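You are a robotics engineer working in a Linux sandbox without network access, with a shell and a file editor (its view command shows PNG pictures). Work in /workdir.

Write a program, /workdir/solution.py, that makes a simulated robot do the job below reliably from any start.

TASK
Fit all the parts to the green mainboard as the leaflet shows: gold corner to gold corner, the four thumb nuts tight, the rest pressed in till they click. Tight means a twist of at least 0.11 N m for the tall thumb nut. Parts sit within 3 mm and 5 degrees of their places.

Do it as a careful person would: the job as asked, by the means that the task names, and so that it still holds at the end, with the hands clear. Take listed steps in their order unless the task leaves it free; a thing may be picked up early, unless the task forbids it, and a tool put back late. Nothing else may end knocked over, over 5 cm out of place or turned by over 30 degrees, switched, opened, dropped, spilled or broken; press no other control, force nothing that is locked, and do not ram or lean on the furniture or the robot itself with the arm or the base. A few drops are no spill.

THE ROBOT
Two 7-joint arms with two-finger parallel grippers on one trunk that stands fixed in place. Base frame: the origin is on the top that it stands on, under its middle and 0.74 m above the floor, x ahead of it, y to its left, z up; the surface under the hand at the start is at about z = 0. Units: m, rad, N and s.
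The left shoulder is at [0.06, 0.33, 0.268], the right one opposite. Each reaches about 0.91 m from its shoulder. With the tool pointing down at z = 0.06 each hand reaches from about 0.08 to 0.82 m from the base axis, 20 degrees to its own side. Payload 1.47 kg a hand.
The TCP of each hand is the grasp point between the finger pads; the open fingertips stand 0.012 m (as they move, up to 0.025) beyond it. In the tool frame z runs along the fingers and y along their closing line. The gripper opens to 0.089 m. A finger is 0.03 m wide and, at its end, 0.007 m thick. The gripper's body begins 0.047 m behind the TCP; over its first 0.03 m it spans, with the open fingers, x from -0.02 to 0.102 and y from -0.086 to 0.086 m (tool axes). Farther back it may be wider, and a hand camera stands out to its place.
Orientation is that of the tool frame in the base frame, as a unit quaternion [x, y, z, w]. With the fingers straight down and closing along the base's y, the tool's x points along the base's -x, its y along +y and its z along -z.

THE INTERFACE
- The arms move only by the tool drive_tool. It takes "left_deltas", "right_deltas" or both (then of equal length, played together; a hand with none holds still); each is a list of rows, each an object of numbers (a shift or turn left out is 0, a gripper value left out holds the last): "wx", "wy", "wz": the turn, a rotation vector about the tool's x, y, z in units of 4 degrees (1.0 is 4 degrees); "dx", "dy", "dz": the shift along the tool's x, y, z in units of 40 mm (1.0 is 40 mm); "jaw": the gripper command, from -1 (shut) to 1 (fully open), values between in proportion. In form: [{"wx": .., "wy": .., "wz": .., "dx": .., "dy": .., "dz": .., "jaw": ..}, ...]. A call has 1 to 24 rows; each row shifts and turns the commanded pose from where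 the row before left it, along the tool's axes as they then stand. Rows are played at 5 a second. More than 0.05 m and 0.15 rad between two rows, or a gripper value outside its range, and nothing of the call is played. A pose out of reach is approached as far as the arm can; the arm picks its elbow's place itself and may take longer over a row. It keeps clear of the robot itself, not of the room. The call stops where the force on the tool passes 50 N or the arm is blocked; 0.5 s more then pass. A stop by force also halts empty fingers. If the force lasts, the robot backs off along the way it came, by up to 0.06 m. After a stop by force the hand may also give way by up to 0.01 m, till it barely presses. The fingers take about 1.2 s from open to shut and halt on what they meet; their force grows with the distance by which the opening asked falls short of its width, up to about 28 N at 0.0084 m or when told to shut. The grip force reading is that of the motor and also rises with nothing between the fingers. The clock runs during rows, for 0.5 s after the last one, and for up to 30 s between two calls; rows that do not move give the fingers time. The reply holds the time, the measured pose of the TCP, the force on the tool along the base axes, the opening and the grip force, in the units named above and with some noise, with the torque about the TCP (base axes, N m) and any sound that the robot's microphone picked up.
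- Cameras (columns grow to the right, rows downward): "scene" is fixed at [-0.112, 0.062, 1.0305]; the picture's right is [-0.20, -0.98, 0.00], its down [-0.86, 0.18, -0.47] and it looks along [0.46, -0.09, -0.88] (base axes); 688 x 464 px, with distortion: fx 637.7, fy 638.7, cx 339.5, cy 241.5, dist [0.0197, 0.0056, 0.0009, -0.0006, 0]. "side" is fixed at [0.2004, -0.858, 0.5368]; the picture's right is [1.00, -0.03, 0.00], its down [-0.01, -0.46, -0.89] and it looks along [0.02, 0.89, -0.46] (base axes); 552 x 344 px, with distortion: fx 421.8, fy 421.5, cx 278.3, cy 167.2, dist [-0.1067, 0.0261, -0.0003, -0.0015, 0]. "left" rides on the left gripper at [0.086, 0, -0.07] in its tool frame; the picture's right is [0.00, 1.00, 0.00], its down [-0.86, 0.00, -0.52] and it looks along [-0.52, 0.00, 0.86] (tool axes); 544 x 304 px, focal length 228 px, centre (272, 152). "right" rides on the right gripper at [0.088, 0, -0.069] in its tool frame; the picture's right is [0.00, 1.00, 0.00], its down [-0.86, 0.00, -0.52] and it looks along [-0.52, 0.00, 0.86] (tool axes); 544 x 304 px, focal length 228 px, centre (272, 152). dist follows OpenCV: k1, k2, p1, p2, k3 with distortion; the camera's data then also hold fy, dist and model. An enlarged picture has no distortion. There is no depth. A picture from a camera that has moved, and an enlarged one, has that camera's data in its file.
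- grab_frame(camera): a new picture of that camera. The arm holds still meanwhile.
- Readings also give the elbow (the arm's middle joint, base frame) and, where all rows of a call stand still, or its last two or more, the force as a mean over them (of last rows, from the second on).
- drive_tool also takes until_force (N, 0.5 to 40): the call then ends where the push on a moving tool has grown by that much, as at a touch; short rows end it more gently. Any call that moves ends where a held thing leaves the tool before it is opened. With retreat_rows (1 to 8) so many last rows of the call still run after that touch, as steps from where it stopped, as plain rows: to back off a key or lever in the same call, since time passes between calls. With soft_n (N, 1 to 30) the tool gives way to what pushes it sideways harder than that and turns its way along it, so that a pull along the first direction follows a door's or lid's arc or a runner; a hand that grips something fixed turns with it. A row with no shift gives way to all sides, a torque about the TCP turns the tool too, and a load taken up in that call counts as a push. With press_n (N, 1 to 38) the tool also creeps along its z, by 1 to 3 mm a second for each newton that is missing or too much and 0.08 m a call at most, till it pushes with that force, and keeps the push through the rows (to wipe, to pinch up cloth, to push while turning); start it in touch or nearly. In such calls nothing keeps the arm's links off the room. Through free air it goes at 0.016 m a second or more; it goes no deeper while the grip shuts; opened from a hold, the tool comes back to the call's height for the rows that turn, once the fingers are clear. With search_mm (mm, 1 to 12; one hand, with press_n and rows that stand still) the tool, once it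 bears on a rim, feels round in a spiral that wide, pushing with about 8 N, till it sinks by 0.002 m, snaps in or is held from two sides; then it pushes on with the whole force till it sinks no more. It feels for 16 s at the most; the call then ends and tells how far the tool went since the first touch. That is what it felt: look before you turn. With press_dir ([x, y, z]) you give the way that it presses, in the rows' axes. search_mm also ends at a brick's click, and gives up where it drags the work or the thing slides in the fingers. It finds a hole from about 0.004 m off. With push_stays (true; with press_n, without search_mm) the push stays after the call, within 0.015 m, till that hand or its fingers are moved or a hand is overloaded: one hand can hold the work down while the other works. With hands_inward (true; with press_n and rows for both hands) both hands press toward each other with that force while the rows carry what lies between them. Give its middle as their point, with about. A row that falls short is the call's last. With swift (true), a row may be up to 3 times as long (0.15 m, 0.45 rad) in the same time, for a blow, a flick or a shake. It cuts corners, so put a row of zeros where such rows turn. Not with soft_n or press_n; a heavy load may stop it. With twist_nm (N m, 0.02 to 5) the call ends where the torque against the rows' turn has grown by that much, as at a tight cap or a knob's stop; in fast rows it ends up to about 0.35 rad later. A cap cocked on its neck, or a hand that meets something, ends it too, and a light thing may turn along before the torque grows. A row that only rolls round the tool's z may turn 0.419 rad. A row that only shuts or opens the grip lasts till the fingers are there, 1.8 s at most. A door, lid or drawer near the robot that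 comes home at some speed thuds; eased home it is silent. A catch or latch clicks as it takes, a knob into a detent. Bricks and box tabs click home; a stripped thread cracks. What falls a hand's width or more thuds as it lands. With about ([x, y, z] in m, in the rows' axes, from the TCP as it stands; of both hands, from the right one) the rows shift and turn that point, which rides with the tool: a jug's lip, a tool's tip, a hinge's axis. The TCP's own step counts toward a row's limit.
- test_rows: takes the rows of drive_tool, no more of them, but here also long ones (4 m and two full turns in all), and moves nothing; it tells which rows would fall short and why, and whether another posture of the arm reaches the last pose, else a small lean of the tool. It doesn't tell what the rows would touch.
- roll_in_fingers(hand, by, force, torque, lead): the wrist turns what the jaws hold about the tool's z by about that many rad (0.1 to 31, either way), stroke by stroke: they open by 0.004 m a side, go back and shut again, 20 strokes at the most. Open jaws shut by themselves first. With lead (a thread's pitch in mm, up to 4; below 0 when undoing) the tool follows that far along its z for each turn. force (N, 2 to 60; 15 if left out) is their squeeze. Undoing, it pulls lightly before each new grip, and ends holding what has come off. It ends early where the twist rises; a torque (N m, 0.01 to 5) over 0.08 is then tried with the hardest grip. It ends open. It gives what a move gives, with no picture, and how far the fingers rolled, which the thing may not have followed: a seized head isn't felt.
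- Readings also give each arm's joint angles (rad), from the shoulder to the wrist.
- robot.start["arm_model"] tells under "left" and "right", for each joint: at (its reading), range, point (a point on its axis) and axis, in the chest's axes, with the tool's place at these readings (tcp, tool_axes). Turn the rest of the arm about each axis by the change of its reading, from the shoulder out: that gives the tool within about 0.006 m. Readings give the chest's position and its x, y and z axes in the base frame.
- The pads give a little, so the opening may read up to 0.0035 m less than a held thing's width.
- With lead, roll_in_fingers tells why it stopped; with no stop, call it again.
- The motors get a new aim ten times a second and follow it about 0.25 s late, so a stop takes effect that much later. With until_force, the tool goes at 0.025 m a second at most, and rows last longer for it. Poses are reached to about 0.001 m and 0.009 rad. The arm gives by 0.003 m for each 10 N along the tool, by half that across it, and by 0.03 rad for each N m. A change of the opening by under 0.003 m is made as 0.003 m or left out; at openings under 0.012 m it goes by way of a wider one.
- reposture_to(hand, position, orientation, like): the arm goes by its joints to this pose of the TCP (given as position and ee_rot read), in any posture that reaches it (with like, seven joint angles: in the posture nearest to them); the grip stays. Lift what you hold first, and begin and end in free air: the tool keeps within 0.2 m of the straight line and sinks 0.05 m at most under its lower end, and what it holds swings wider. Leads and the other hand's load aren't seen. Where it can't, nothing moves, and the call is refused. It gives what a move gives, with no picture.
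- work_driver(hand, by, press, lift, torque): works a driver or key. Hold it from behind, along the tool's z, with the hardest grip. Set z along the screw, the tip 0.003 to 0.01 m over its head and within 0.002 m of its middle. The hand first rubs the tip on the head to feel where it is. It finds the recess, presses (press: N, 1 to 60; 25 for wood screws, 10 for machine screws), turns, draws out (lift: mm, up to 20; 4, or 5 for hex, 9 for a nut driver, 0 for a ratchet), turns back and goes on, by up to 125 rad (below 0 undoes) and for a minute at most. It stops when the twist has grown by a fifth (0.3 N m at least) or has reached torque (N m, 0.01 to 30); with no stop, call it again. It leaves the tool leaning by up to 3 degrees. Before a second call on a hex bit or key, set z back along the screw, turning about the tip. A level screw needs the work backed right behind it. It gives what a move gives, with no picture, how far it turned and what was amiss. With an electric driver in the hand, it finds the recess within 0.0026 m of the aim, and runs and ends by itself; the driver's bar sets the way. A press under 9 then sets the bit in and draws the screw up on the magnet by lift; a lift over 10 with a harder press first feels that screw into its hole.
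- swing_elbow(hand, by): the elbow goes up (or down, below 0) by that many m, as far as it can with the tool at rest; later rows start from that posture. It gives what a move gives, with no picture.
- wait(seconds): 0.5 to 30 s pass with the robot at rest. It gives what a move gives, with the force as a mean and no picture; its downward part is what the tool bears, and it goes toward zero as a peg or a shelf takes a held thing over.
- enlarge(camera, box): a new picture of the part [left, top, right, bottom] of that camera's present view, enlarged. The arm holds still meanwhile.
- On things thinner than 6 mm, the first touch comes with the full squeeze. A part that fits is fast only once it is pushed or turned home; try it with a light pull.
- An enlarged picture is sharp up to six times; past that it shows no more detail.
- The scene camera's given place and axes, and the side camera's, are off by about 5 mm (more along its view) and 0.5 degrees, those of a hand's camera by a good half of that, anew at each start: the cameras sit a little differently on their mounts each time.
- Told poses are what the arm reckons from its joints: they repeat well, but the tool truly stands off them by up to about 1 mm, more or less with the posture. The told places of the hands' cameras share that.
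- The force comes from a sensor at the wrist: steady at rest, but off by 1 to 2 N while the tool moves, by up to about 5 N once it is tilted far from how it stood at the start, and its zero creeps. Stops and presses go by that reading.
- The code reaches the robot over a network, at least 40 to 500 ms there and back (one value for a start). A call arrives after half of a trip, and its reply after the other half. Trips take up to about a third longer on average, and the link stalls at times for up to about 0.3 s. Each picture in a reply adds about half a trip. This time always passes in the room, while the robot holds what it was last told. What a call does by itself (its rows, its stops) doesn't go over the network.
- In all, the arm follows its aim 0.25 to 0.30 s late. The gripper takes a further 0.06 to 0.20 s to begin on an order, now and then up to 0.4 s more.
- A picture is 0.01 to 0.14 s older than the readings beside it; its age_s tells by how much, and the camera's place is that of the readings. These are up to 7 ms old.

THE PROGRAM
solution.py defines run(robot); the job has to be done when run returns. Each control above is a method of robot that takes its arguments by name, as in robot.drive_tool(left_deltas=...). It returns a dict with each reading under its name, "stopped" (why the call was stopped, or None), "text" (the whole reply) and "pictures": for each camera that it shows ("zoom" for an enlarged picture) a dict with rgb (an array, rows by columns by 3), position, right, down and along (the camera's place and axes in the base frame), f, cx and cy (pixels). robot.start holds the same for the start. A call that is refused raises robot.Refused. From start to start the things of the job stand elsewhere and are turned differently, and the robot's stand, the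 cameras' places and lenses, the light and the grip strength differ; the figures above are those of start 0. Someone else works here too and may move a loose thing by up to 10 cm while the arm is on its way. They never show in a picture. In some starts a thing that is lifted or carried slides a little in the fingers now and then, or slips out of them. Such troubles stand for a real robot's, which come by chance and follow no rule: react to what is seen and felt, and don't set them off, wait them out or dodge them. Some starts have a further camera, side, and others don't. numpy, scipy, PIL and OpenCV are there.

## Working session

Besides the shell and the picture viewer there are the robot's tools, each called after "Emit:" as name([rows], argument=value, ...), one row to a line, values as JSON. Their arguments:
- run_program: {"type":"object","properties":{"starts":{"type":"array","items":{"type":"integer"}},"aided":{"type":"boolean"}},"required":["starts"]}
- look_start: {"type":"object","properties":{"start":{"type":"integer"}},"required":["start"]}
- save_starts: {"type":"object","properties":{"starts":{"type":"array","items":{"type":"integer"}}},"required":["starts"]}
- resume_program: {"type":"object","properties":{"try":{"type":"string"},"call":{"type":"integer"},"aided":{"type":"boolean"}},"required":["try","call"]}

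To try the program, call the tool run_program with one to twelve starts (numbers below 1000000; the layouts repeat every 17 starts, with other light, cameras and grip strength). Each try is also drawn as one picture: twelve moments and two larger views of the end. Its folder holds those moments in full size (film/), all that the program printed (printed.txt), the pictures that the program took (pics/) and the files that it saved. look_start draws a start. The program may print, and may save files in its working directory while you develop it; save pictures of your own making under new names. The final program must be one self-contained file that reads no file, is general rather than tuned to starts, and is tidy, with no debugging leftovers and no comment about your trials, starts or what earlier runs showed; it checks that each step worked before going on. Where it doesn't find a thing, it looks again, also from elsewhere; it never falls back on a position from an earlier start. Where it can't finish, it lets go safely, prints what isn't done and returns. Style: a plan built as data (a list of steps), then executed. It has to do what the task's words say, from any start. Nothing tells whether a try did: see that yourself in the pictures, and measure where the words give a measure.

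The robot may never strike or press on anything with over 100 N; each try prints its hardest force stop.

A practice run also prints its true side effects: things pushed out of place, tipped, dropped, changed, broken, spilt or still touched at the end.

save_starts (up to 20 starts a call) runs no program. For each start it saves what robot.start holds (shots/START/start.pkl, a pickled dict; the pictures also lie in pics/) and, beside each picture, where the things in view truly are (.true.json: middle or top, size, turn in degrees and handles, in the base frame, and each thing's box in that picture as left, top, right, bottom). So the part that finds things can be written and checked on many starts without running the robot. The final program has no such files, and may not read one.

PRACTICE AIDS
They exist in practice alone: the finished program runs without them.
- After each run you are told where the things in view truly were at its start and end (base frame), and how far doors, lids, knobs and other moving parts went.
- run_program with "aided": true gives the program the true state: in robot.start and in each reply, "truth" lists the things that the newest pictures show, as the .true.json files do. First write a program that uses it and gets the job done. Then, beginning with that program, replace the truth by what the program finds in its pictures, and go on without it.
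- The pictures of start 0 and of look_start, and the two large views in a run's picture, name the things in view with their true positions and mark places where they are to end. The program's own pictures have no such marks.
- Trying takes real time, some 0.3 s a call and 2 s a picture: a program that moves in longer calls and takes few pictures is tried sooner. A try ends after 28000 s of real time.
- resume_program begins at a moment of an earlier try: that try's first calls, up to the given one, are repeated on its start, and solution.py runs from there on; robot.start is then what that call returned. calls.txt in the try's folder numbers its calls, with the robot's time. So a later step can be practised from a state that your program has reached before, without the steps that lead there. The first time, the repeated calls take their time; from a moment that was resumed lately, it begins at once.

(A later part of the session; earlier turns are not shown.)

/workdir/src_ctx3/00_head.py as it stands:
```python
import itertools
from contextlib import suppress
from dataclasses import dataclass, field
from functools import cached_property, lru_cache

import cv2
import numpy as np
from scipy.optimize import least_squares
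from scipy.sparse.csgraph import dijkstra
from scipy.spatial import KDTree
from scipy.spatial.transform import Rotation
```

```bash
cd /workdir && wc -l src/* && cat src/00_head.py src/10_geometry.py src/20_arm.py
```

```text
    13 src/00_head.py
   329 src/10_geometry.py
   126 src/20_arm.py
   283 src/30_vision.py
   225 src/40_models.py
   334 src/50_hands.py
    70 src/60_looking.py
   103 src/62_survey.py
   222 src/64_finding.py
   304 src/70_grasps.py
   199 src/80_handling.py
   195 src/85_fitting.py
    57 src/90_run.py
  2460 total
import heapq
import itertools
from contextlib import suppress
from dataclasses import dataclass, replace
from functools import cached_property, lru_cache, partial
from types import SimpleNamespace

import cv2
import numpy as np
from scipy.optimize import least_squares
from scipy.sparse.csgraph import dijkstra
from scipy.spatial import KDTree
from scipy.spatial.transform import Rotation
# ---------------------------------------------------------------------------
# Geometry. Lengths are in mm throughout; poses are 4 x 4 matrices.
# ---------------------------------------------------------------------------

X, Y, Z = np.eye(3)


def pose(R=None, p=(0, 0, 0)):
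    T = np.eye(4)
    if R is not None:
        T[:3, :3] = R
    T[:3, 3] = p
    return T


def shift(x=0.0, y=0.0, z=0.0):
    return pose(None, (x, y, z))


def rotation(axis, degrees):
    return Rotation.from_rotvec(np.radians(degrees) * np.asarray(axis, float)).as_matrix()


def turn(axis, degrees):
    return pose(rotation(axis, degrees))


def inverse(T):
    return pose(T[:3, :3].T, -T[:3, :3].T @ T[:3, 3])


def apply(T, points):
    return np.asarray(points, float) @ T[:3, :3].T + T[:3, 3]


def step_pose(v):
    """The pose of a shift v[:3] and a rotation vector v[3:]."""
    return pose(Rotation.from_rotvec(v[3:6]).as_matrix(), v[:3])


def rotvec(R):
    return Rotation.from_matrix(R).as_rotvec()


def angle_between(A, B):
    return np.degrees(np.linalg.norm(rotvec(A[:3, :3].T @ B[:3, :3])))


def distance(A, B):
    return np.linalg.norm(A[:3, 3] - B[:3, 3])


def dot(a, b):
    return np.einsum("...i,...i", a, b)


def length(v):
    return np.sqrt(dot(v, v))


def unit(v):
    v = np.asarray(v, float)
    return v / (length(v)[..., None] + 1e-12)


def bounds_of(points, margin):
    columns = np.ascontiguousarray(points.reshape(-1, 3).T)
    return columns.min(1) - margin, columns.max(1) + margin


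def shuffled(values):
    return np.random.default_rng(0).permutation(values)


def box(x0, x1, y0, y1, z0, z1, colour=""):
    return (x0, x1, y0, y1, z0, z1, colour, False)


def block(x, y, wide, deep, z0, z1, colour=""):
    return box(x - wide / 2, x + wide / 2, y - deep / 2, y + deep / 2, z0, z1, colour)


def rod(x, y, diameter, z0, z1, colour=""):
    return block(x, y, diameter, diameter, z0, z1, colour)[:-1] + (True,)


def frame(x, y, wide, deep, wall, z0, z1, colour):
    """Four walls round an opening."""
    a, b = (wide - wall) / 2, (deep - wall) / 2
    return ([block(x + s * a, y, wall, deep, z0, z1, colour) for s in (-1, 1)]
            + [block(x, y + s * b, wide, wall, z0, z1, colour) for s in (-1, 1)])


class Shape:
    """A union of boxes and upright rods, with sample points along its edges."""

    def __init__(self, solids, step=2.0):
        self.solids = list(solids)
        bounds = np.array([s[:6] for s in solids], float).reshape(-1, 3, 2)
        self.mid = bounds.mean(2)
        self.half = (bounds[:, :, 1] - bounds[:, :, 0]) / 2
        self.colour = np.array([s[6] for s in solids])
        self.round = np.array([s[7] for s in solids])
        self.low, self.high = bounds[:, :, 0].min(0), bounds[:, :, 1].max(0)
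        self.centre, self.extent = (self.low + self.high) / 2, self.high - self.low
        self.radius = length(self.extent) / 2
        self.step = step

    def distances(self, points, which=slice(None)):
        """Signed distance of each point from each solid."""
        x, y, z = (np.abs(points[..., i, None] - self.mid[which, i]) for i in range(3))
        is_round = self.round[which]
        if is_round.any():
            x, y = np.where(is_round, np.sqrt(x * x + y * y), x), np.where(is_round, -1e3, y)
        x, y, z = (d - half for d, half in zip((x, y, z), self.half[which].T))
        outside = np.sqrt(sum(np.maximum(d, 0) ** 2 for d in (x, y, z)))
        return outside + np.minimum(np.maximum(np.maximum(x, y), z), 0)

    def distance(self, points):
        return self.distances(points).min(-1)

    def hides(self, points, eye):
        """Whether the shape stands between each point and the eye."""
        if not len(points):
            return np.zeros(0, bool)
        middle = points.mean(0)
        sight, towards = eye - middle, self.mid - middle
        aside = towards - np.clip(towards @ sight / (sight @ sight), 0, 1)[:, None] * sight
        k = length(aside) < length(self.half) + length(points - middle).max()
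        if not k.any():
            return np.zeros(len(points), bool)
        half, is_round = self.half[k], self.round[k]
        o = points[:, None] - self.mid[k]
        d = (eye - points + 1e-9)[:, None]
        enter, leave = np.zeros(o.shape[:2]), np.ones(o.shape[:2])
        for i in range(3):
            a, b = (-half[:, i] - o[..., i]) / d[..., i], (half[:, i] - o[..., i]) / d[..., i]
            enter, leave = np.maximum(enter, np.minimum(a, b)), np.minimum(leave, np.maximum(a, b))
        if is_round.any():
            o, d = o[:, is_round, :2], d[..., :2]
            dd, od = dot(d, d), dot(o, d)
            root = np.sqrt(np.maximum(od ** 2 - dd * (dot(o, o) - half[is_round, 0] ** 2), 0))
            enter[:, is_round] = np.maximum(enter[:, is_round], (-od - root) / dd)
            leave[:, is_round] = np.minimum(leave[:, is_round], (-od + root) / dd)
        return (leave > enter).any(1)

    def _along(self, extent):
        n = max(1, int(round(extent / self.step)))
        return (np.arange(n) + 0.5) / n * 2 - 1

    @cached_property
    def edges(self):
        """Points on the edges in random order, with both face normals and a way out.

        Where like edges crowd together, as on fins, they are sampled more thinly.
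        """
        rows = []
        for k, half in enumerate(self.half):
            if self.round[k]:
                a = np.pi * self._along(max(2 * np.pi * half[0], 10 * self.step))
                rows += [(k, r + s * Z, r, s * Z) for s in (-1, 1)
                         for r in np.outer(np.cos(a), X) + np.outer(np.sin(a), Y)]
                continue
            for i, (t, m, n) in enumerate(((X, Y, Z), (Y, Z, X), (Z, X, Y))):
                if 2 * half[i] > 0.45 * self.step:
                    rows += [(k, u * t + a * m + b * n, a * m, b * n) for a in (-1, 1)
                             for b in (-1, 1) for u in self._along(2 * half[i])]
        k, u, m, n = (np.array(column) for column in zip(*rows))
        points = self.mid[k] + self.half[k] * u
        alike = self.colour[k][:, None] == self.colour
        beside = [self.distances(points + 0.12 * s * (m - n)) < 0 for s in (1, -1)]
        buried = self.distance(points + 0.12 * (m + n)) < 0
        filled = [b.any(1) for b in beside]
        seam = ((beside[0] | beside[1]) & alike).any(1) & (filled[0] ^ filled[1]) & ~buried
        keep = np.flatnonzero(~seam & ~(buried & filled[0] & filled[1]))
        lines = np.c_[points, 99 * np.abs(np.cross(m, n)), 99 * (m + n)][keep]
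        crowd = KDTree(lines).query_ball_point(lines, 9, return_length=True) * self.step / 18
        keep = shuffled(keep[shuffled(len(keep)) * crowd < 1.3 * len(keep)])
        out = np.where(buried[:, None], np.where(filled[0][:, None], n - m, m - n), m + n)
        return points[keep], np.cross(m, n)[keep], out[keep], m[keep], n[keep]

    def outline(self, eye, most):
        """About that many edge points seen from eye, with their directions and weights."""
        points, tangent, out, m, n = (column[:2 * most] for column in self.edges)
        sight = unit(eye - points)
        facing = np.minimum(dot(m, sight), dot(n, sight))
        columns = [(points, tangent, out, np.where(facing < 0, 1.0, np.minimum(3 * facing, 0.6)))]
        for j in np.flatnonzero(self.round & (self.half[:, 2] > 0.3)):
            v = (eye - self.mid[j])[:2]
            spread = np.arccos(min(1.0, self.half[j, 0] / (np.hypot(*v) + 1e-9)))
            heights = self._along(2 * self.half[j, 2] * len(points) / len(self.edges[0]))
            a = np.repeat(np.arctan2(v[1], v[0]) + np.array([-spread, spread]), len(heights))
            r = np.stack([np.cos(a), np.sin(a), 0 * a], 1)
            up = np.outer(np.r_[heights, heights], Z)
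            columns.append((self.mid[j] + self.half[j] * (r + up), 0 * r + Z, r, np.ones(len(r))))
        points, tangent, out, weight = (np.concatenate(column) for column in zip(*columns))
        seen = ~self.hides(points + 0.06 * out, eye)
        return points[seen], tangent[seen], weight[seen]

    def bulk(self, eye):
        """How large the shape looks from eye, as a weight of about 1."""
        faces = np.prod(self.extent) / self.extent
        return (faces @ np.abs(unit(eye - self.centre)) / np.linalg.norm(faces)) ** 0.3

    def patches(self, eye, most):
        """Up to that many surface points seen from eye, with their colours and weights."""
        points, colours, normals = (column[:4 * most] for column in self.skin)
        facing = dot(normals, unit(eye - points))
        seen = np.flatnonzero(facing > 0.15)
        seen = seen[~self.hides(points[seen] + 0.05 * normals[seen], eye)][:most]
        return points[seen], colours[seen], facing[seen]

    @cached_property
    def skin(self):
        """Points on the surface with their colours and normals, the rare colours early."""
        rows = []
        for k, (mid, half) in enumerate(zip(self.mid, self.half)):
            ticks = [h * self._along(2 * h) for h in half]
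            for i, axis in enumerate((X, Y, Z)):
                for s in (-1, 1):
                    face = ticks[:i] + [[s * half[i]]] + ticks[i + 1:]
                    p = np.stack(np.meshgrid(*face), -1).reshape(-1, 3)
                    normal = np.tile(s * axis, (len(p), 1))
                    if self.round[k]:
                        p[:, :2] = unit(p[:, :2]) * np.abs(p[:, :2]).max(1, keepdims=True)
                        normal = normal if i == 2 else unit(p * [1, 1, 0])
                    rows.append((mid + p, np.full(len(p), k), normal))
        points, k, normals = (np.concatenate(column) for column in zip(*rows))
        colours = self.colour[k]
        outer = np.flatnonzero((self.nearness(points + 0.03 * normals, 1) > 0) & (colours != ""))
        _, group, counts = np.unique(colours[outer], return_inverse=True, return_counts=True)
        outer = outer[np.argsort(shuffled(len(outer)) * np.sqrt(counts[group]))]
        return points[outer], colours[outer], normals[outer]

    @cached_property
    def wire(self):
        """Points along the edges of all solids, corners included."""
        points = []
        for mid, half, is_round in zip(self.mid, self.half, self.round):
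            step = max(3.0, min(half.min() / 2, half.max() / 8, 15))
            ticks = [np.linspace(-h, h, 1 + int(np.ceil(2 * h / step))) for h in half]
            if is_round:
                a = np.linspace(0, 2 * np.pi, 12, endpoint=False)
                points += [mid + np.stack([half[0] * np.cos(a), half[0] * np.sin(a), 0 * a + z], 1)
                           for z in ticks[2]]
                continue
            for i in range(3):
                lines = [t if j == i else t[[0, -1]] for j, t in enumerate(ticks)]
                points.append(mid + np.stack(np.meshgrid(*lines), -1).reshape(-1, 3))
        return np.unique(np.concatenate(points).round(2), axis=0)

    @cached_property
    def balls(self):
        """Rows of centre and radius: spheres that cover the shape."""
        rows = []
        for mid, half in zip(self.mid, self.half):
            n = np.ceil(half / max(17, half.min()) - 1e-6).astype(int)
            cells = np.meshgrid(*[((np.arange(k) + 0.5) / k * 2 - 1) * h for k, h in zip(n, half)])
            rows += [(*(mid + c), 0.9 * np.linalg.norm(half / n))
                     for c in np.stack(cells, -1).reshape(-1, 3)]
        return np.array(rows)

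    def nearness(self, points, enough):
        """Each point's distance from the shape, told only up to enough."""
        result = np.array(np.broadcast_to(enough, points.shape[:-1]), float)
        x, y, z = (np.abs(points[..., i] - self.centre[i]) - self.extent[i] / 2 for i in range(3))
        near = (x < result) & (y < result) & (z < result)
        if near.any():
            p, best = points[near], result[near]
            low, high = bounds_of(p, best.max())
            which = np.flatnonzero(((self.mid + self.half > low)
                                    & (self.mid - self.half < high)).all(1))
            for chunk in np.array_split(which, 1 + len(which) * len(p) // 100000):
                if len(chunk):
                    best = np.minimum(best, self.distances(p, chunk).min(-1))
            result[near] = best
        return result


def gap(shape, T, things, enough=3.0):
    """The distance of the shape at T from the nearest of the posed shapes, up to enough."""
    for other, P in things:
        M = inverse(P) @ T
        if (length(apply(M, shape.centre) - other.centre) < shape.radius + other.radius + enough
                and other.distance(apply(M, shape.balls[:, :3])).min() < shape.balls[:, 3].max() + 5 + enough):
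            enough = min(other.nearness(apply(M, shape.wire), enough).min(),
                         shape.nearness(apply(inverse(M), other.wire), enough).min())
    return enough


def nearness(points, things, enough):
    """Each point's distance from the nearest of the posed shapes, up to enough."""
    result = np.array(np.broadcast_to(enough, points.shape[:-1]), float)
    low, high = bounds_of(points, np.max(enough))
    for shape, T in things:
        centre = apply(T, shape.centre)
        if length(centre - np.clip(centre, low, high)) < shape.radius:
            result = shape.nearness(apply(inverse(T), points), result)
    return result


def best_first(options):
    """Pursue the options, always the cheapest so far.

    An option yields ever higher bounds on its cost, and at last a result that has a cost.
    So does this.
    """
    heap = [(0.0, n, option) for n, option in enumerate(options)]
    while heap:
        cost, n, option = heapq.heappop(heap)
        if hasattr(option, "cost"):
            yield option
            return
        yield cost
        outcome = next(option, np.inf)
        if hasattr(outcome, "cost"):
            heapq.heappush(heap, (outcome.cost, n, outcome))
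        elif outcome < np.inf:
            heapq.heappush(heap, (max(cost, outcome), n, option))


def choose(options, limit=16.0):
    """The cheapest result that the options lead to, or None."""
    for outcome in best_first(options):
        if hasattr(outcome, "cost"):
            return outcome
        if outcome > limit:
            break
    return None
# ---------------------------------------------------------------------------
# The arms and grippers
# ---------------------------------------------------------------------------

SIDES = ("left", "right")
SHOULDER = {"left": np.array([60.0, 330, 268]), "right": np.array([60.0, -330, 268])}
JOINT_SIGN = {"left": np.array([-1.0, 1, -1, -1, -1, 1, -1]),
              "right": np.array([1.0, 1, 1, -1, 1, 1, 1])}
JOINT_ZERO = np.array([0, 0, 0, np.pi, 0, 0, 0])
JOINT_LOW = np.array([-3.054, -2.024, -3.054, -0.052, -3.054, -1.658, -3.054])
JOINT_HIGH = np.array([3.054, 2.059, 3.054, 3.159, 3.054, 3.106, 3.054])
LINKS = ((0, 0, 0), (0, -1, 0), (0, 1, 293), (52.5, 1, 0), (77.5, 1, 342.5), (0, 1, 0),
         (76, -1, 246.8))
TWISTS = {k: turn(X, 90 * k) for k in (-1, 0, 1)}

# Spheres round the right arm: link, centre in that link's frame, radius. The left is its mirror image.
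ARM_BALLS = np.array([
    (1, 0, 0, 0, 68), (1, 0, 0, 68, 60), (1, 0, -80, 60, 62), (2, 0, 0, -145, 60),
    (2, 5, 0, -72, 62), (3, 0, 0, -25, 58), (3, 0, 0, 60, 58), (3, 35, -55, 70, 58),
    (3, 70, -110, 35, 58), (3, 77, -170, 0, 52), (4, 0, 42, -118, 50), (4, 0, 66, -50, 52),
    (5, 0, 0, 38, 50), (5, 0, 0, -38, 50), (5, 76, 5, 0, 54), (5, 76, 60, 0, 46)], float)
BALL_LINKS, BALL_RADII = ARM_BALLS[:, 0].astype(int), ARM_BALLS[:, 4]
BALL_CENTRES = {"right": ARM_BALLS[:, 1:4],
                "left": ARM_BALLS[:, 1:4] * np.where(BALL_LINKS[:, None] % 2, [1, 1, -1], [1, -1, 1])}
UPPER_ARM, FOREARM, WRIST = slice(0, 5), slice(3, None), slice(12, None)

# The robot's standing parts: the post on its swivel, and the two columns.
TRUNK = Shape(
    [rod(0, 0, 98, 0, 40), block(0, 0, 76, 76, 40, 92), box(-120, 69, -26, 26, 90, 118),
     box(-160, 20, -22, 22, 118, 700)]
    + [rod(60, y, diameter, 0, top) for y in (-330, 330)
       for diameter, top in ((128, 14), (106, 190))])

# The hand camera in the tool's frame, as its maker gives it.
LENS = pose(np.array([[0, 1, 0], [-0.8566, 0, -0.516], [-0.516, 0, 0.8566]]).T, (87, 0, -70))
FULL_OPENING = 89.0
PAD_HALF = 16.0


def tip(width):
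    """How far the fingertips stand beyond the TCP at this opening."""
    return np.sqrt(55 ** 2 - (width / 2 - 9) ** 2) - 30


@lru_cache(None)
def _fingers(width):
    w, t = width / 2, tip(width)
    finger = [(PAD_HALF, w, w + 7, t - 41, t), (8, w + 7, w + 13.5, t - 56, t - 8),
              (14, w + 6, w + 30, t - 66, t - 43), (14, w + 20, w + 50, t - 82, t - 56)]
    return Shape([box(-x, x, *sorted((s * y0, s * y1)), z0, z1)
                  for x, y0, y1, z0, z1 in finger for s in (-1, 1)])


@lru_cache(None)
def _gripper(width):
    return Shape(_fingers(width).solids + [
        box(-27, 27, -51, 51, -75, -46), box(-36, 36, -51, 51, -150, -75),
        box(-56, -33, -17, 17, -120, -80), box(75, 108, -15, 15, -98, -65),
        box(35, 85, -7, 7, -128, -92), rod(0, 0, 78, -190, -150)])


def fingers(width):
    """The shape of the two fingers in the tool's frame."""
    return _fingers(round(float(np.clip(width, 0, FULL_OPENING)) * 2) / 2)


def gripper(width):
    """The whole gripper's shape in the tool's frame."""
    return _gripper(round(float(np.clip(width, 0, FULL_OPENING)) * 2) / 2)


def link_poses(side, joints):
    """The frames of the seven links; the last is the tool's."""
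    angles = np.asarray(joints) * JOINT_SIGN[side] + JOINT_ZERO
    T, frames = pose(None, SHOULDER[side]), []
    for i, (a, twist, d) in enumerate(LINKS):
        M = np.zeros(angles.shape[:-1] + (4, 4))
        M[..., 0, 0] = M[..., 1, 1] = np.cos(angles[..., i])
        M[..., 1, 0] = np.sin(angles[..., i])
        M[..., 0, 1] = -M[..., 1, 0]
        M[..., 2:, 2:] = [[1, d], [0, 1]]
        T = T @ TWISTS[twist] @ shift(a) @ M
        frames.append(T)
    return np.stack(frames, -3)


def postures(side, T, count=180, margin=0.1):
    """Sets of joint angles that bring the tool to T, sampled over the last joint."""
    R = T[:3, :3]
    (_, _, upper), (a3, _, _), (a4, _, fore), _, (a6, _, tool) = LINKS[2:]
    c7 = np.linspace(JOINT_LOW[6] + margin, JOINT_HIGH[6] - margin, count)
    s, c = np.sin(c7)[:, None], np.cos(c7)[:, None]
    x6, z6 = c * R[:, 0] - s * R[:, 1], -s * R[:, 0] - c * R[:, 1]
    v = T[:3, 3] - tool * R[:, 2] - a6 * x6 - SHOULDER[side]
    l1, l2 = np.hypot(upper, a3), np.hypot(a4, fore)
    found = []
    with np.errstate(invalid="ignore"):
        c4 = (np.arctan2(a3 * fore + upper * a4, a3 * a4 - upper * fore)
              - np.arccos((dot(v, v) - l1 ** 2 - l2 ** 2) / (2 * l1 * l2)))
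        s4, k4 = np.sin(c4)[:, None], np.cos(c4)[:, None]
        across, along = a4 + a3 * k4 + upper * s4, fore + a3 * s4 - upper * k4
        flat = v - dot(v, z6)[:, None] * z6
        share = along / np.linalg.norm(flat, axis=1, keepdims=True)
        for wrist in (1, -1):
            z5 = share * unit(flat) + wrist * np.sqrt(1 - share ** 2) * np.cross(z6, unit(flat))
            x4 = (v - along * z5) / across
            z4 = np.cross(z5, x4)
            x3, z3 = k4 * x4 + s4 * z5, s4 * x4 - k4 * z5
            c5 = np.arctan2(dot(z6, x4), -dot(z6, z4))
            x5 = np.cos(c5)[:, None] * x4 + np.sin(c5)[:, None] * z4
            c6 = np.arctan2(dot(x6, z5), dot(x6, x5))
            for g in (1, -1):
                found.append(np.stack([
                    np.arctan2(g * z3[:, 1], g * z3[:, 0]), g * np.arccos(z3[:, 2]),
                    np.arctan2(g * np.cross(z3, x3)[:, 2], -g * x3[:, 2]), c4, c5, c6, c7], 1))
        q = (np.vstack(found) - JOINT_ZERO) * JOINT_SIGN[side]
        return q[((q > JOINT_LOW + margin) & (q < JOINT_HIGH - margin)).all(1)]


def strain(joints):
    """How awkward each posture is: near a limit, twisted, stretched or with the wrist straight."""
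    room = np.minimum(joints - JOINT_LOW, JOINT_HIGH - joints)
    q = np.moveaxis(joints, -1, 0)
    return (4 * (np.maximum(0.55 - room, 0) ** 2).sum(-1) + 0.25 * q[2] ** 2 + 0.06 * q[4] ** 2
            + 0.02 * q[6] ** 2 + 2.5 * np.clip(0.45 - q[5], 0, 1) + 1.5 * np.maximum(0.9 - q[3], 0)
            + np.maximum(np.abs(q[1]) - 0.7, 0) + np.maximum(np.abs(q[0]) - 1.9, 0))
```

```bash
cd /workdir && cat src/40_models.py
```

```text
# ---------------------------------------------------------------------------
# The things. In the board's frame x runs to the right, y away from the reader
# of its print and z up from the bench. A part's origin is the middle of its foot.
# ---------------------------------------------------------------------------

PCB_TOP = 28.0
CORNERS = [(i, j) for i in (-1, 1) for j in (-1, 1)]
CPU_AT = np.array([31.0, -40.0])
STUDS = [CPU_AT + (34 * i, 29 * j) for i, j in CORNERS]
MEMORY_SLOTS = [(x, -38.0) for x in (-33, -57, -81, -105)]


def socket(x, y, wide, deep, top, colour, wall=1.3):
    return frame(x, y, wide, deep, wall, PCB_TOP, top, colour)


def cpu_guides():
    x, y = CPU_AT
    return [block(x + i * a, y + j * b, wide, deep, PCB_TOP, 35.1,
                  "gold" if i == j == -1 else "black") for i, j in CORNERS
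            for a, b, wide, deep in ((17.25, 21.5, 10.7, 2.2), (21.5, 17.25, 2.2, 10.7))]


def fins(count, wide, deep, thickness, z0, z1, colour):
    ends = (wide - thickness) / 2
    return [block(x, 0, thickness, deep, z0, z1, colour) for x in np.linspace(-ends, ends, count)]


BOARD = Shape(
    [box(-120.5, 123.5, -110, 110, 26.4, PCB_TOP, "green"),
     block(*CPU_AT, 31, 31, PCB_TOP, 32.2, "gold"), rod(9.5, 58, 20, PCB_TOP, 32.6, "metal"),
     box(83, 109, 92.8, 102, PCB_TOP, 38.4, "black"),
     box(103.4, 124.5, -74, -40, PCB_TOP, 41.5, "blue")]
    + [box(103.4, 124.5, y0, y1, PCB_TOP, top, "metal")
       for y0, y1, top in ((-17.2, 2, 55), (-38.3, -22.3, 44.5), (-96, -80, 55))]
    + socket(-100, 94, 15.2, 7.9, 35.7, "white") + socket(-100, 56, 21.5, 8.3, 35.7, "orange")
    + socket(5, 94, 17.2, 9.7, 38.7, "yellow") + socket(51, 97, 18.4, 9.3, 35.7, "purple")
    + socket(75, 64, 40.7, 7.9, 36.4, "black") + socket(37, 27, 90.7, 8, 36.5, "blue")
    + socket(-51, 66, 44.3, 34.3, 33.3, "black") + socket(31, -98, 62.2, 16.5, 33.3, "black")
    + [block(*at, 7.6, 139.8, PCB_TOP, 34.9, "black") for at in MEMORY_SLOTS] + cpu_guides()
    + [rod(*at, d, z0, z1, "metal") for at in STUDS
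       for d, z0, z1 in ((8, PCB_TOP, 39.75), (5, 39.75, 53.35))]
    + [block(85.1, y, 8.3, 8.3, PCB_TOP, 34.8, "black") for y in range(-78, 0, 12)]
    + [rod(95.9, y, 6, PCB_TOP, 35.6, "metal") for y in range(-78, 0, 12)], step=4)

# The mat that carries the board, with its tray and the parts' holders.
MAT = Shape([box(-316, 324, -125, 125, 0, 10)])
TRAY = Shape([box(-127, 130, -119, 119, 10, 26)])
PEDESTAL = Shape([block(-289.9, -79.7, 22, 22, 10, 22)])
HOLDERS = Shape(
    PEDESTAL.solids + [block(1.5 + 135 * i, 108 * j, 7, 36, 10, 24) for i, j in CORNERS]
    + [block(1.5 + 119 * i, 123.5 * j, 26, 5, 10, 24) for i, j in CORNERS]
    + [block(x, y, wide, deep, 10, top) for x, y, wide, deep, top in (
        (172.3, 85.4, 29, 16, 18.6), (217.3, 85.4, 26, 17, 18.8), (260.4, 85.4, 24.5, 17.2, 21.6),
        (302.1, 85.4, 23, 15.8, 18.3), (-243.4, 50, 104, 21, 19), (-233.4, 95.9, 54, 21, 19),
        (196, -24.7, 49, 9, 17), (196, -84.1, 49, 9, 17))]
    + [block(-163 - 28 * k, -48, 12.5, 140, 10, 17.7) for k in range(4)]
    + [rod(x, y, 4.6, 10, 19.7) for x in (263.6, 307.6) for y in (-34.4, -84.4)])

# The room that the things beside the mat take up: a box of rags, a glove and another job.
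NEIGHBOURS = Shape(
    [box(342, 540, 3, 272, 0, 97), box(365, 515, 30, 245, 0, 140), box(-500, -338, -90, 70, 0, 45),
     box(540, 1200, 20, 350, 0, 400), box(520, 1200, -300, 20, 0, 130)])

LEAFLET = Shape([box(-210, 210, 0, 3, 0, 297, "white")], step=12)
LEAFLET_LEAN = turn(X, -29)

# The room that is kept clear of as long as the leaflet, the parts or the bench are not yet seen.
LEAFLET_ROOM = Shape([box(-320, 330, y, 420, 0, top) for y, top in ((135, 90), (185, 180), (235, 270))])
PARTS_ROOM = Shape([box(-400, 400, -200, 200, 0, 60)])
UNSEEN = Shape([box(140, 900, -900, 900, 0, 150), box(460, 900, -900, 900, 0, 300)])


@dataclass(eq=False)
class Kind:
    """A kind of part.

    Each grip is a solid and the axis along which the jaws span it. Each rest is a direction
    of the part that can point up as it lies. Mouth is the height at which it meets its socket.
    Symmetry is the number of ways round that it fits, or 0 for any. Guises is the number of
    ways round that look alike but for its last solid, a coloured mark.
    """
    name: str
    colour: str
    solids: list
    grips: list
    rests: list
    mouth: float
    symmetry: int = 2
    bulk: list = None
    mass: float = 0.02
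    guises: int = 1

    @cached_property
    def shape(self):
        """As the cameras see it."""
        size = Shape(self.solids).radius
        return Shape(self.solids, step=float(np.clip(size / 16, 1.2, 3.5)))

    @cached_property
    def body(self):
        """As the fingers meet it."""
        return Shape(self.bulk or self.solids)

    @property
    def pitch(self):
        """The size of the cells in which to search for it."""
        return 1.2 if self.shape.radius < 35 else 2.0

    @lru_cache(None)
    def stances(self, leaning):
        """Poses in which it can rest on the level 0 over the origin, or also lean there."""
        lean = min(25, 800 / self.shape.radius)
        leans = [np.eye(3)] + [rotation(axis, lean) for axis in (X, -X, Y, -Y) if leaning]
        poses = []
        for up, R in itertools.product(unit(self.rests), leans):
            T = pose(R @ Rotation.align_vectors([Z], [up])[0].as_matrix()) @ shift(*-self.shape.centre)
            T[2, 3] -= apply(T, self.body.wire)[:, 2].min()
            ways = self.symmetry if abs(up[2]) > 0.99 else 1
            poses += [turn(Z, yaw) @ T for yaw in range(0, 360 // (ways or 4), 10 if ways else 45)]
        return np.array(poses)


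def module(name, colour, plug, wide, deep, height, mouth):
    case = block(0, 0, wide, deep, plug[2], height, colour)
    pins = block(0, 0, *plug[:2], 0, plug[2], "black")
    middle = 0.41 * plug[2] + 0.59 * height
    label = block(0, 0, 15.2, deep + 0.1, middle - 4.5, middle + 4.5)
    grips = [(case, 1), (case, 0), (block(0, 0, *plug[:2], 0, height), 2)]
    return Kind(name, colour, [pins, case, label], grips, [Z, Y, X], mouth, bulk=[pins, case])


def heat_sink(name, colour, count, wide, deep, height, mass):
    whole = block(0, 0, wide, deep, 0, height, colour)
    return Kind(name, colour, [block(0, 0, wide, deep, 0, 5.5, colour)]
                + fins(count, wide, deep, 1.6, 5.5, height, colour),
                [(whole, 1), (whole, 0), (whole, 2)], [Z, Y, -Z] + [X] * (wide < 50), 33.3,
                bulk=[whole], mass=mass)


PROCESSOR = Kind(
    "processor", "metal",
    [block(0, 0, 38, 38, 0, 1.5, "green"), block(0, 0, 32.4, 32.4, 1.5, 5, "metal"),
     box(-15.9, -10.9, -15.9, -10.9, 4.9, 5.06, "gold")],
    [(block(0, 0, 38, 38, 0, 5), axis) for axis in (0, 1)], [Z, -Z], 35.1, symmetry=1,
    bulk=[block(0, 0, 38, 38, 0, 5)], guises=4)
BLUE_SINK = heat_sink("blue heat sink", "blue", 11, 40, 30, 19, 0.03)
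NARROW_SINK = heat_sink("narrow heat sink", "metal", 16, 58, 12, 22, 0.03)
COPPER_SINK = Kind(
    "copper heat sink", "copper",
    [block(0, 0, 84, 76, 4, 7, "copper"), block(0, 0, 32, 32, 0, 4, "copper")]
    + fins(15, 50, 75, 1.2, 7, 29, "copper")
    + [rod(34 * i, 29 * j, 6.2, 6.95, 7.05) for i, j in CORNERS],
    [(block(0, 0, 50, 75, 7, 29), 0), (block(0, 0, 50, 75, 7, 29), 1)], [Z, -Z, Y], 49.4, mass=0.36,
    bulk=[block(0, 0, 84, 76, 4, 7), block(0, 0, 32, 32, 0, 4), block(0, 0, 50, 75, 7, 29)])
NUT = Kind(
    "thumb nut", "metal",
    [rod(0, 0, 10.6, 0, 2, "metal"), rod(0, 0, 9.1, 2, 27.5, "metal"),
     rod(0, 0, 19.6, 27.5, 42, "metal")],
    [(rod(0, 0, 20, 28, 42), 0), (rod(0, 0, 11, 0, 28), 0), (block(0, 0, 8, 8, 0, 42), 2)],
    [X + 0.16 * Z, Z, -Z], 53.35, symmetry=0, mass=0.03,
    bulk=[rod(0, 0, 20, 28, 42), rod(0, 0, 11, 0, 28)])
MEMORY = Kind(
    "memory stick", "red",
    [block(0, 0, 1.4, 133, 0, 31), block(0, 0, 6.6, 128.5, 6.8, 31.7, "red"),
     box(-3.35, 3.35, -51.5, 7.6, 12.3, 25), box(-3.36, 3.36, 38.3, 58.3, 19.2, 31.76, "white")],
    [(block(0, 0, 6.8, 128, 7, 32), 0), (block(0, 0, 1.4, 128, 0, 32), 2)], [Z, X, -X], 34.9,
    symmetry=1, guises=2, bulk=[block(0, 0, 1.4, 133, 0, 31), block(0, 0, 6.8, 128.5, 6.8, 32)])
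SECURITY = module("security module", "purple", (13, 4, 7), 18.7, 9.6, 31, 35.7)
KEY = module("licence key", "yellow", (12, 4.5, 10.5), 18, 9, 46, 38.7)
BOOT = module("boot module", "orange", (16, 3, 7), 25.8, 9, 39, 35.7)
BEEPER = Kind(
    "beeper", "white",
    [block(0, 0, 10, 2.6, 0, 7, "black"), rod(0, 0, 15.9, 7, 21.8, "white"),
     rod(0, 0, 2.7, 21.75, 21.85)],
    [(rod(0, 0, 16, 7, 22), 0), (block(0, 0, 10, 1.9, 0, 22), 2)], [Z, X, Y, X + Y, X - Y, -Z], 35.7)
GRAPHICS = Kind(
    "graphics card", "blue",
    [block(0, 0, 84.5, 1.6, 0, 7.5, "gold"), box(-61, 86.5, -0.8, 0.8, 7.5, 61.4, "black"),
     box(-58, 58.8, -6.5, 6.5, 9, 61.4, "black"), box(-45, 48.3, -7.5, 7.5, 53.7, 61.9, "blue"),
     box(72, 86.5, -2.5, 7.3, 15, 30.6, "metal"), box(72, 86.5, -2.5, 7.3, 37, 53.7, "metal"),
     box(86.5, 87.5, -3, 14.8, 7.5, 69.6, "metal"), box(87.5, 96.5, -3, 14.8, 68.6, 69.6, "metal")],
    [(box(-45, 48, -7.5, 7.5, 40, 62), 1), (box(-42, 42, -0.8, 0.8, 0, 62), 2)], [Z, Y, -Y], 36.5,
    symmetry=1, mass=0.15)
NETWORK = Kind(
    "network card", "green",
    [block(0, 0, 34.6, 1.6, 0, 7.5), box(-34, 48, -0.8, 0.8, 7.5, 51.4, "green"),
     box(-23.9, 8, -4.9, 4.9, 15.9, 49.2, "metal"), box(48, 49, -2.9, 15, 7.5, 59.5, "metal"),
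     box(49, 58, -2.9, 15, 58.5, 59.5, "metal")]
    + [box(12, 22.8, -3.6, 3.6, z, z + 13, "black") for z in (16.5, 34)]
    + [box(27, 48, -5, 5, z, z + 16, "metal") for z in (13.8, 32.6)],
    [(box(-24, 8, -5, 5, 16, 49), 1), (box(-17, 17, -0.8, 0.8, 0, 51.4), 2),
     (box(-34, -18, -0.8, 0.8, 7.5, 51.4), 2)], [Z, Y, -Y], 36.4, symmetry=1, mass=0.04)


# The kinds that are easiest to tell come first, so that they are not taken for the others.
KINDS = [COPPER_SINK, GRAPHICS, MEMORY, NETWORK, BLUE_SINK, KEY, BOOT, SECURITY, PROCESSOR, BEEPER,
         NARROW_SINK, NUT]


@dataclass(frozen=True)
class Step:
    """Fit one part of this kind at this seat on the board, and fasten it in this way.

    It is only laid in, pushed till it clicks, laid in and then pressed, or screwed down.
    """
    kind: Kind
    seat: tuple
    fastening: str


PLAN = [
    Step(PROCESSOR, (*CPU_AT, 31.2), "press"),
    Step(BLUE_SINK, (-51, 66, 29), "click"),
    Step(NARROW_SINK, (31, -98, 29), "click"),
    Step(COPPER_SINK, (*CPU_AT, 36.3), "lay"),
    *[Step(NUT, (*STUDS[k], 43.6), "screw") for k in (0, 3, 1, 2)],
    *[Step(MEMORY, (*at, 29), "click") for at in MEMORY_SLOTS],
    Step(SECURITY, (51, 97, 28.8), "click"),
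    Step(KEY, (5, 94, 28.8), "click"),
    Step(BEEPER, (-100, 94, 28.8), "click"),
    Step(BOOT, (-100, 56, 28.8), "click"),
    Step(GRAPHICS, (37, 27, 29), "click"),
    Step(NETWORK, (75, 64, 29), "click"),
]
```

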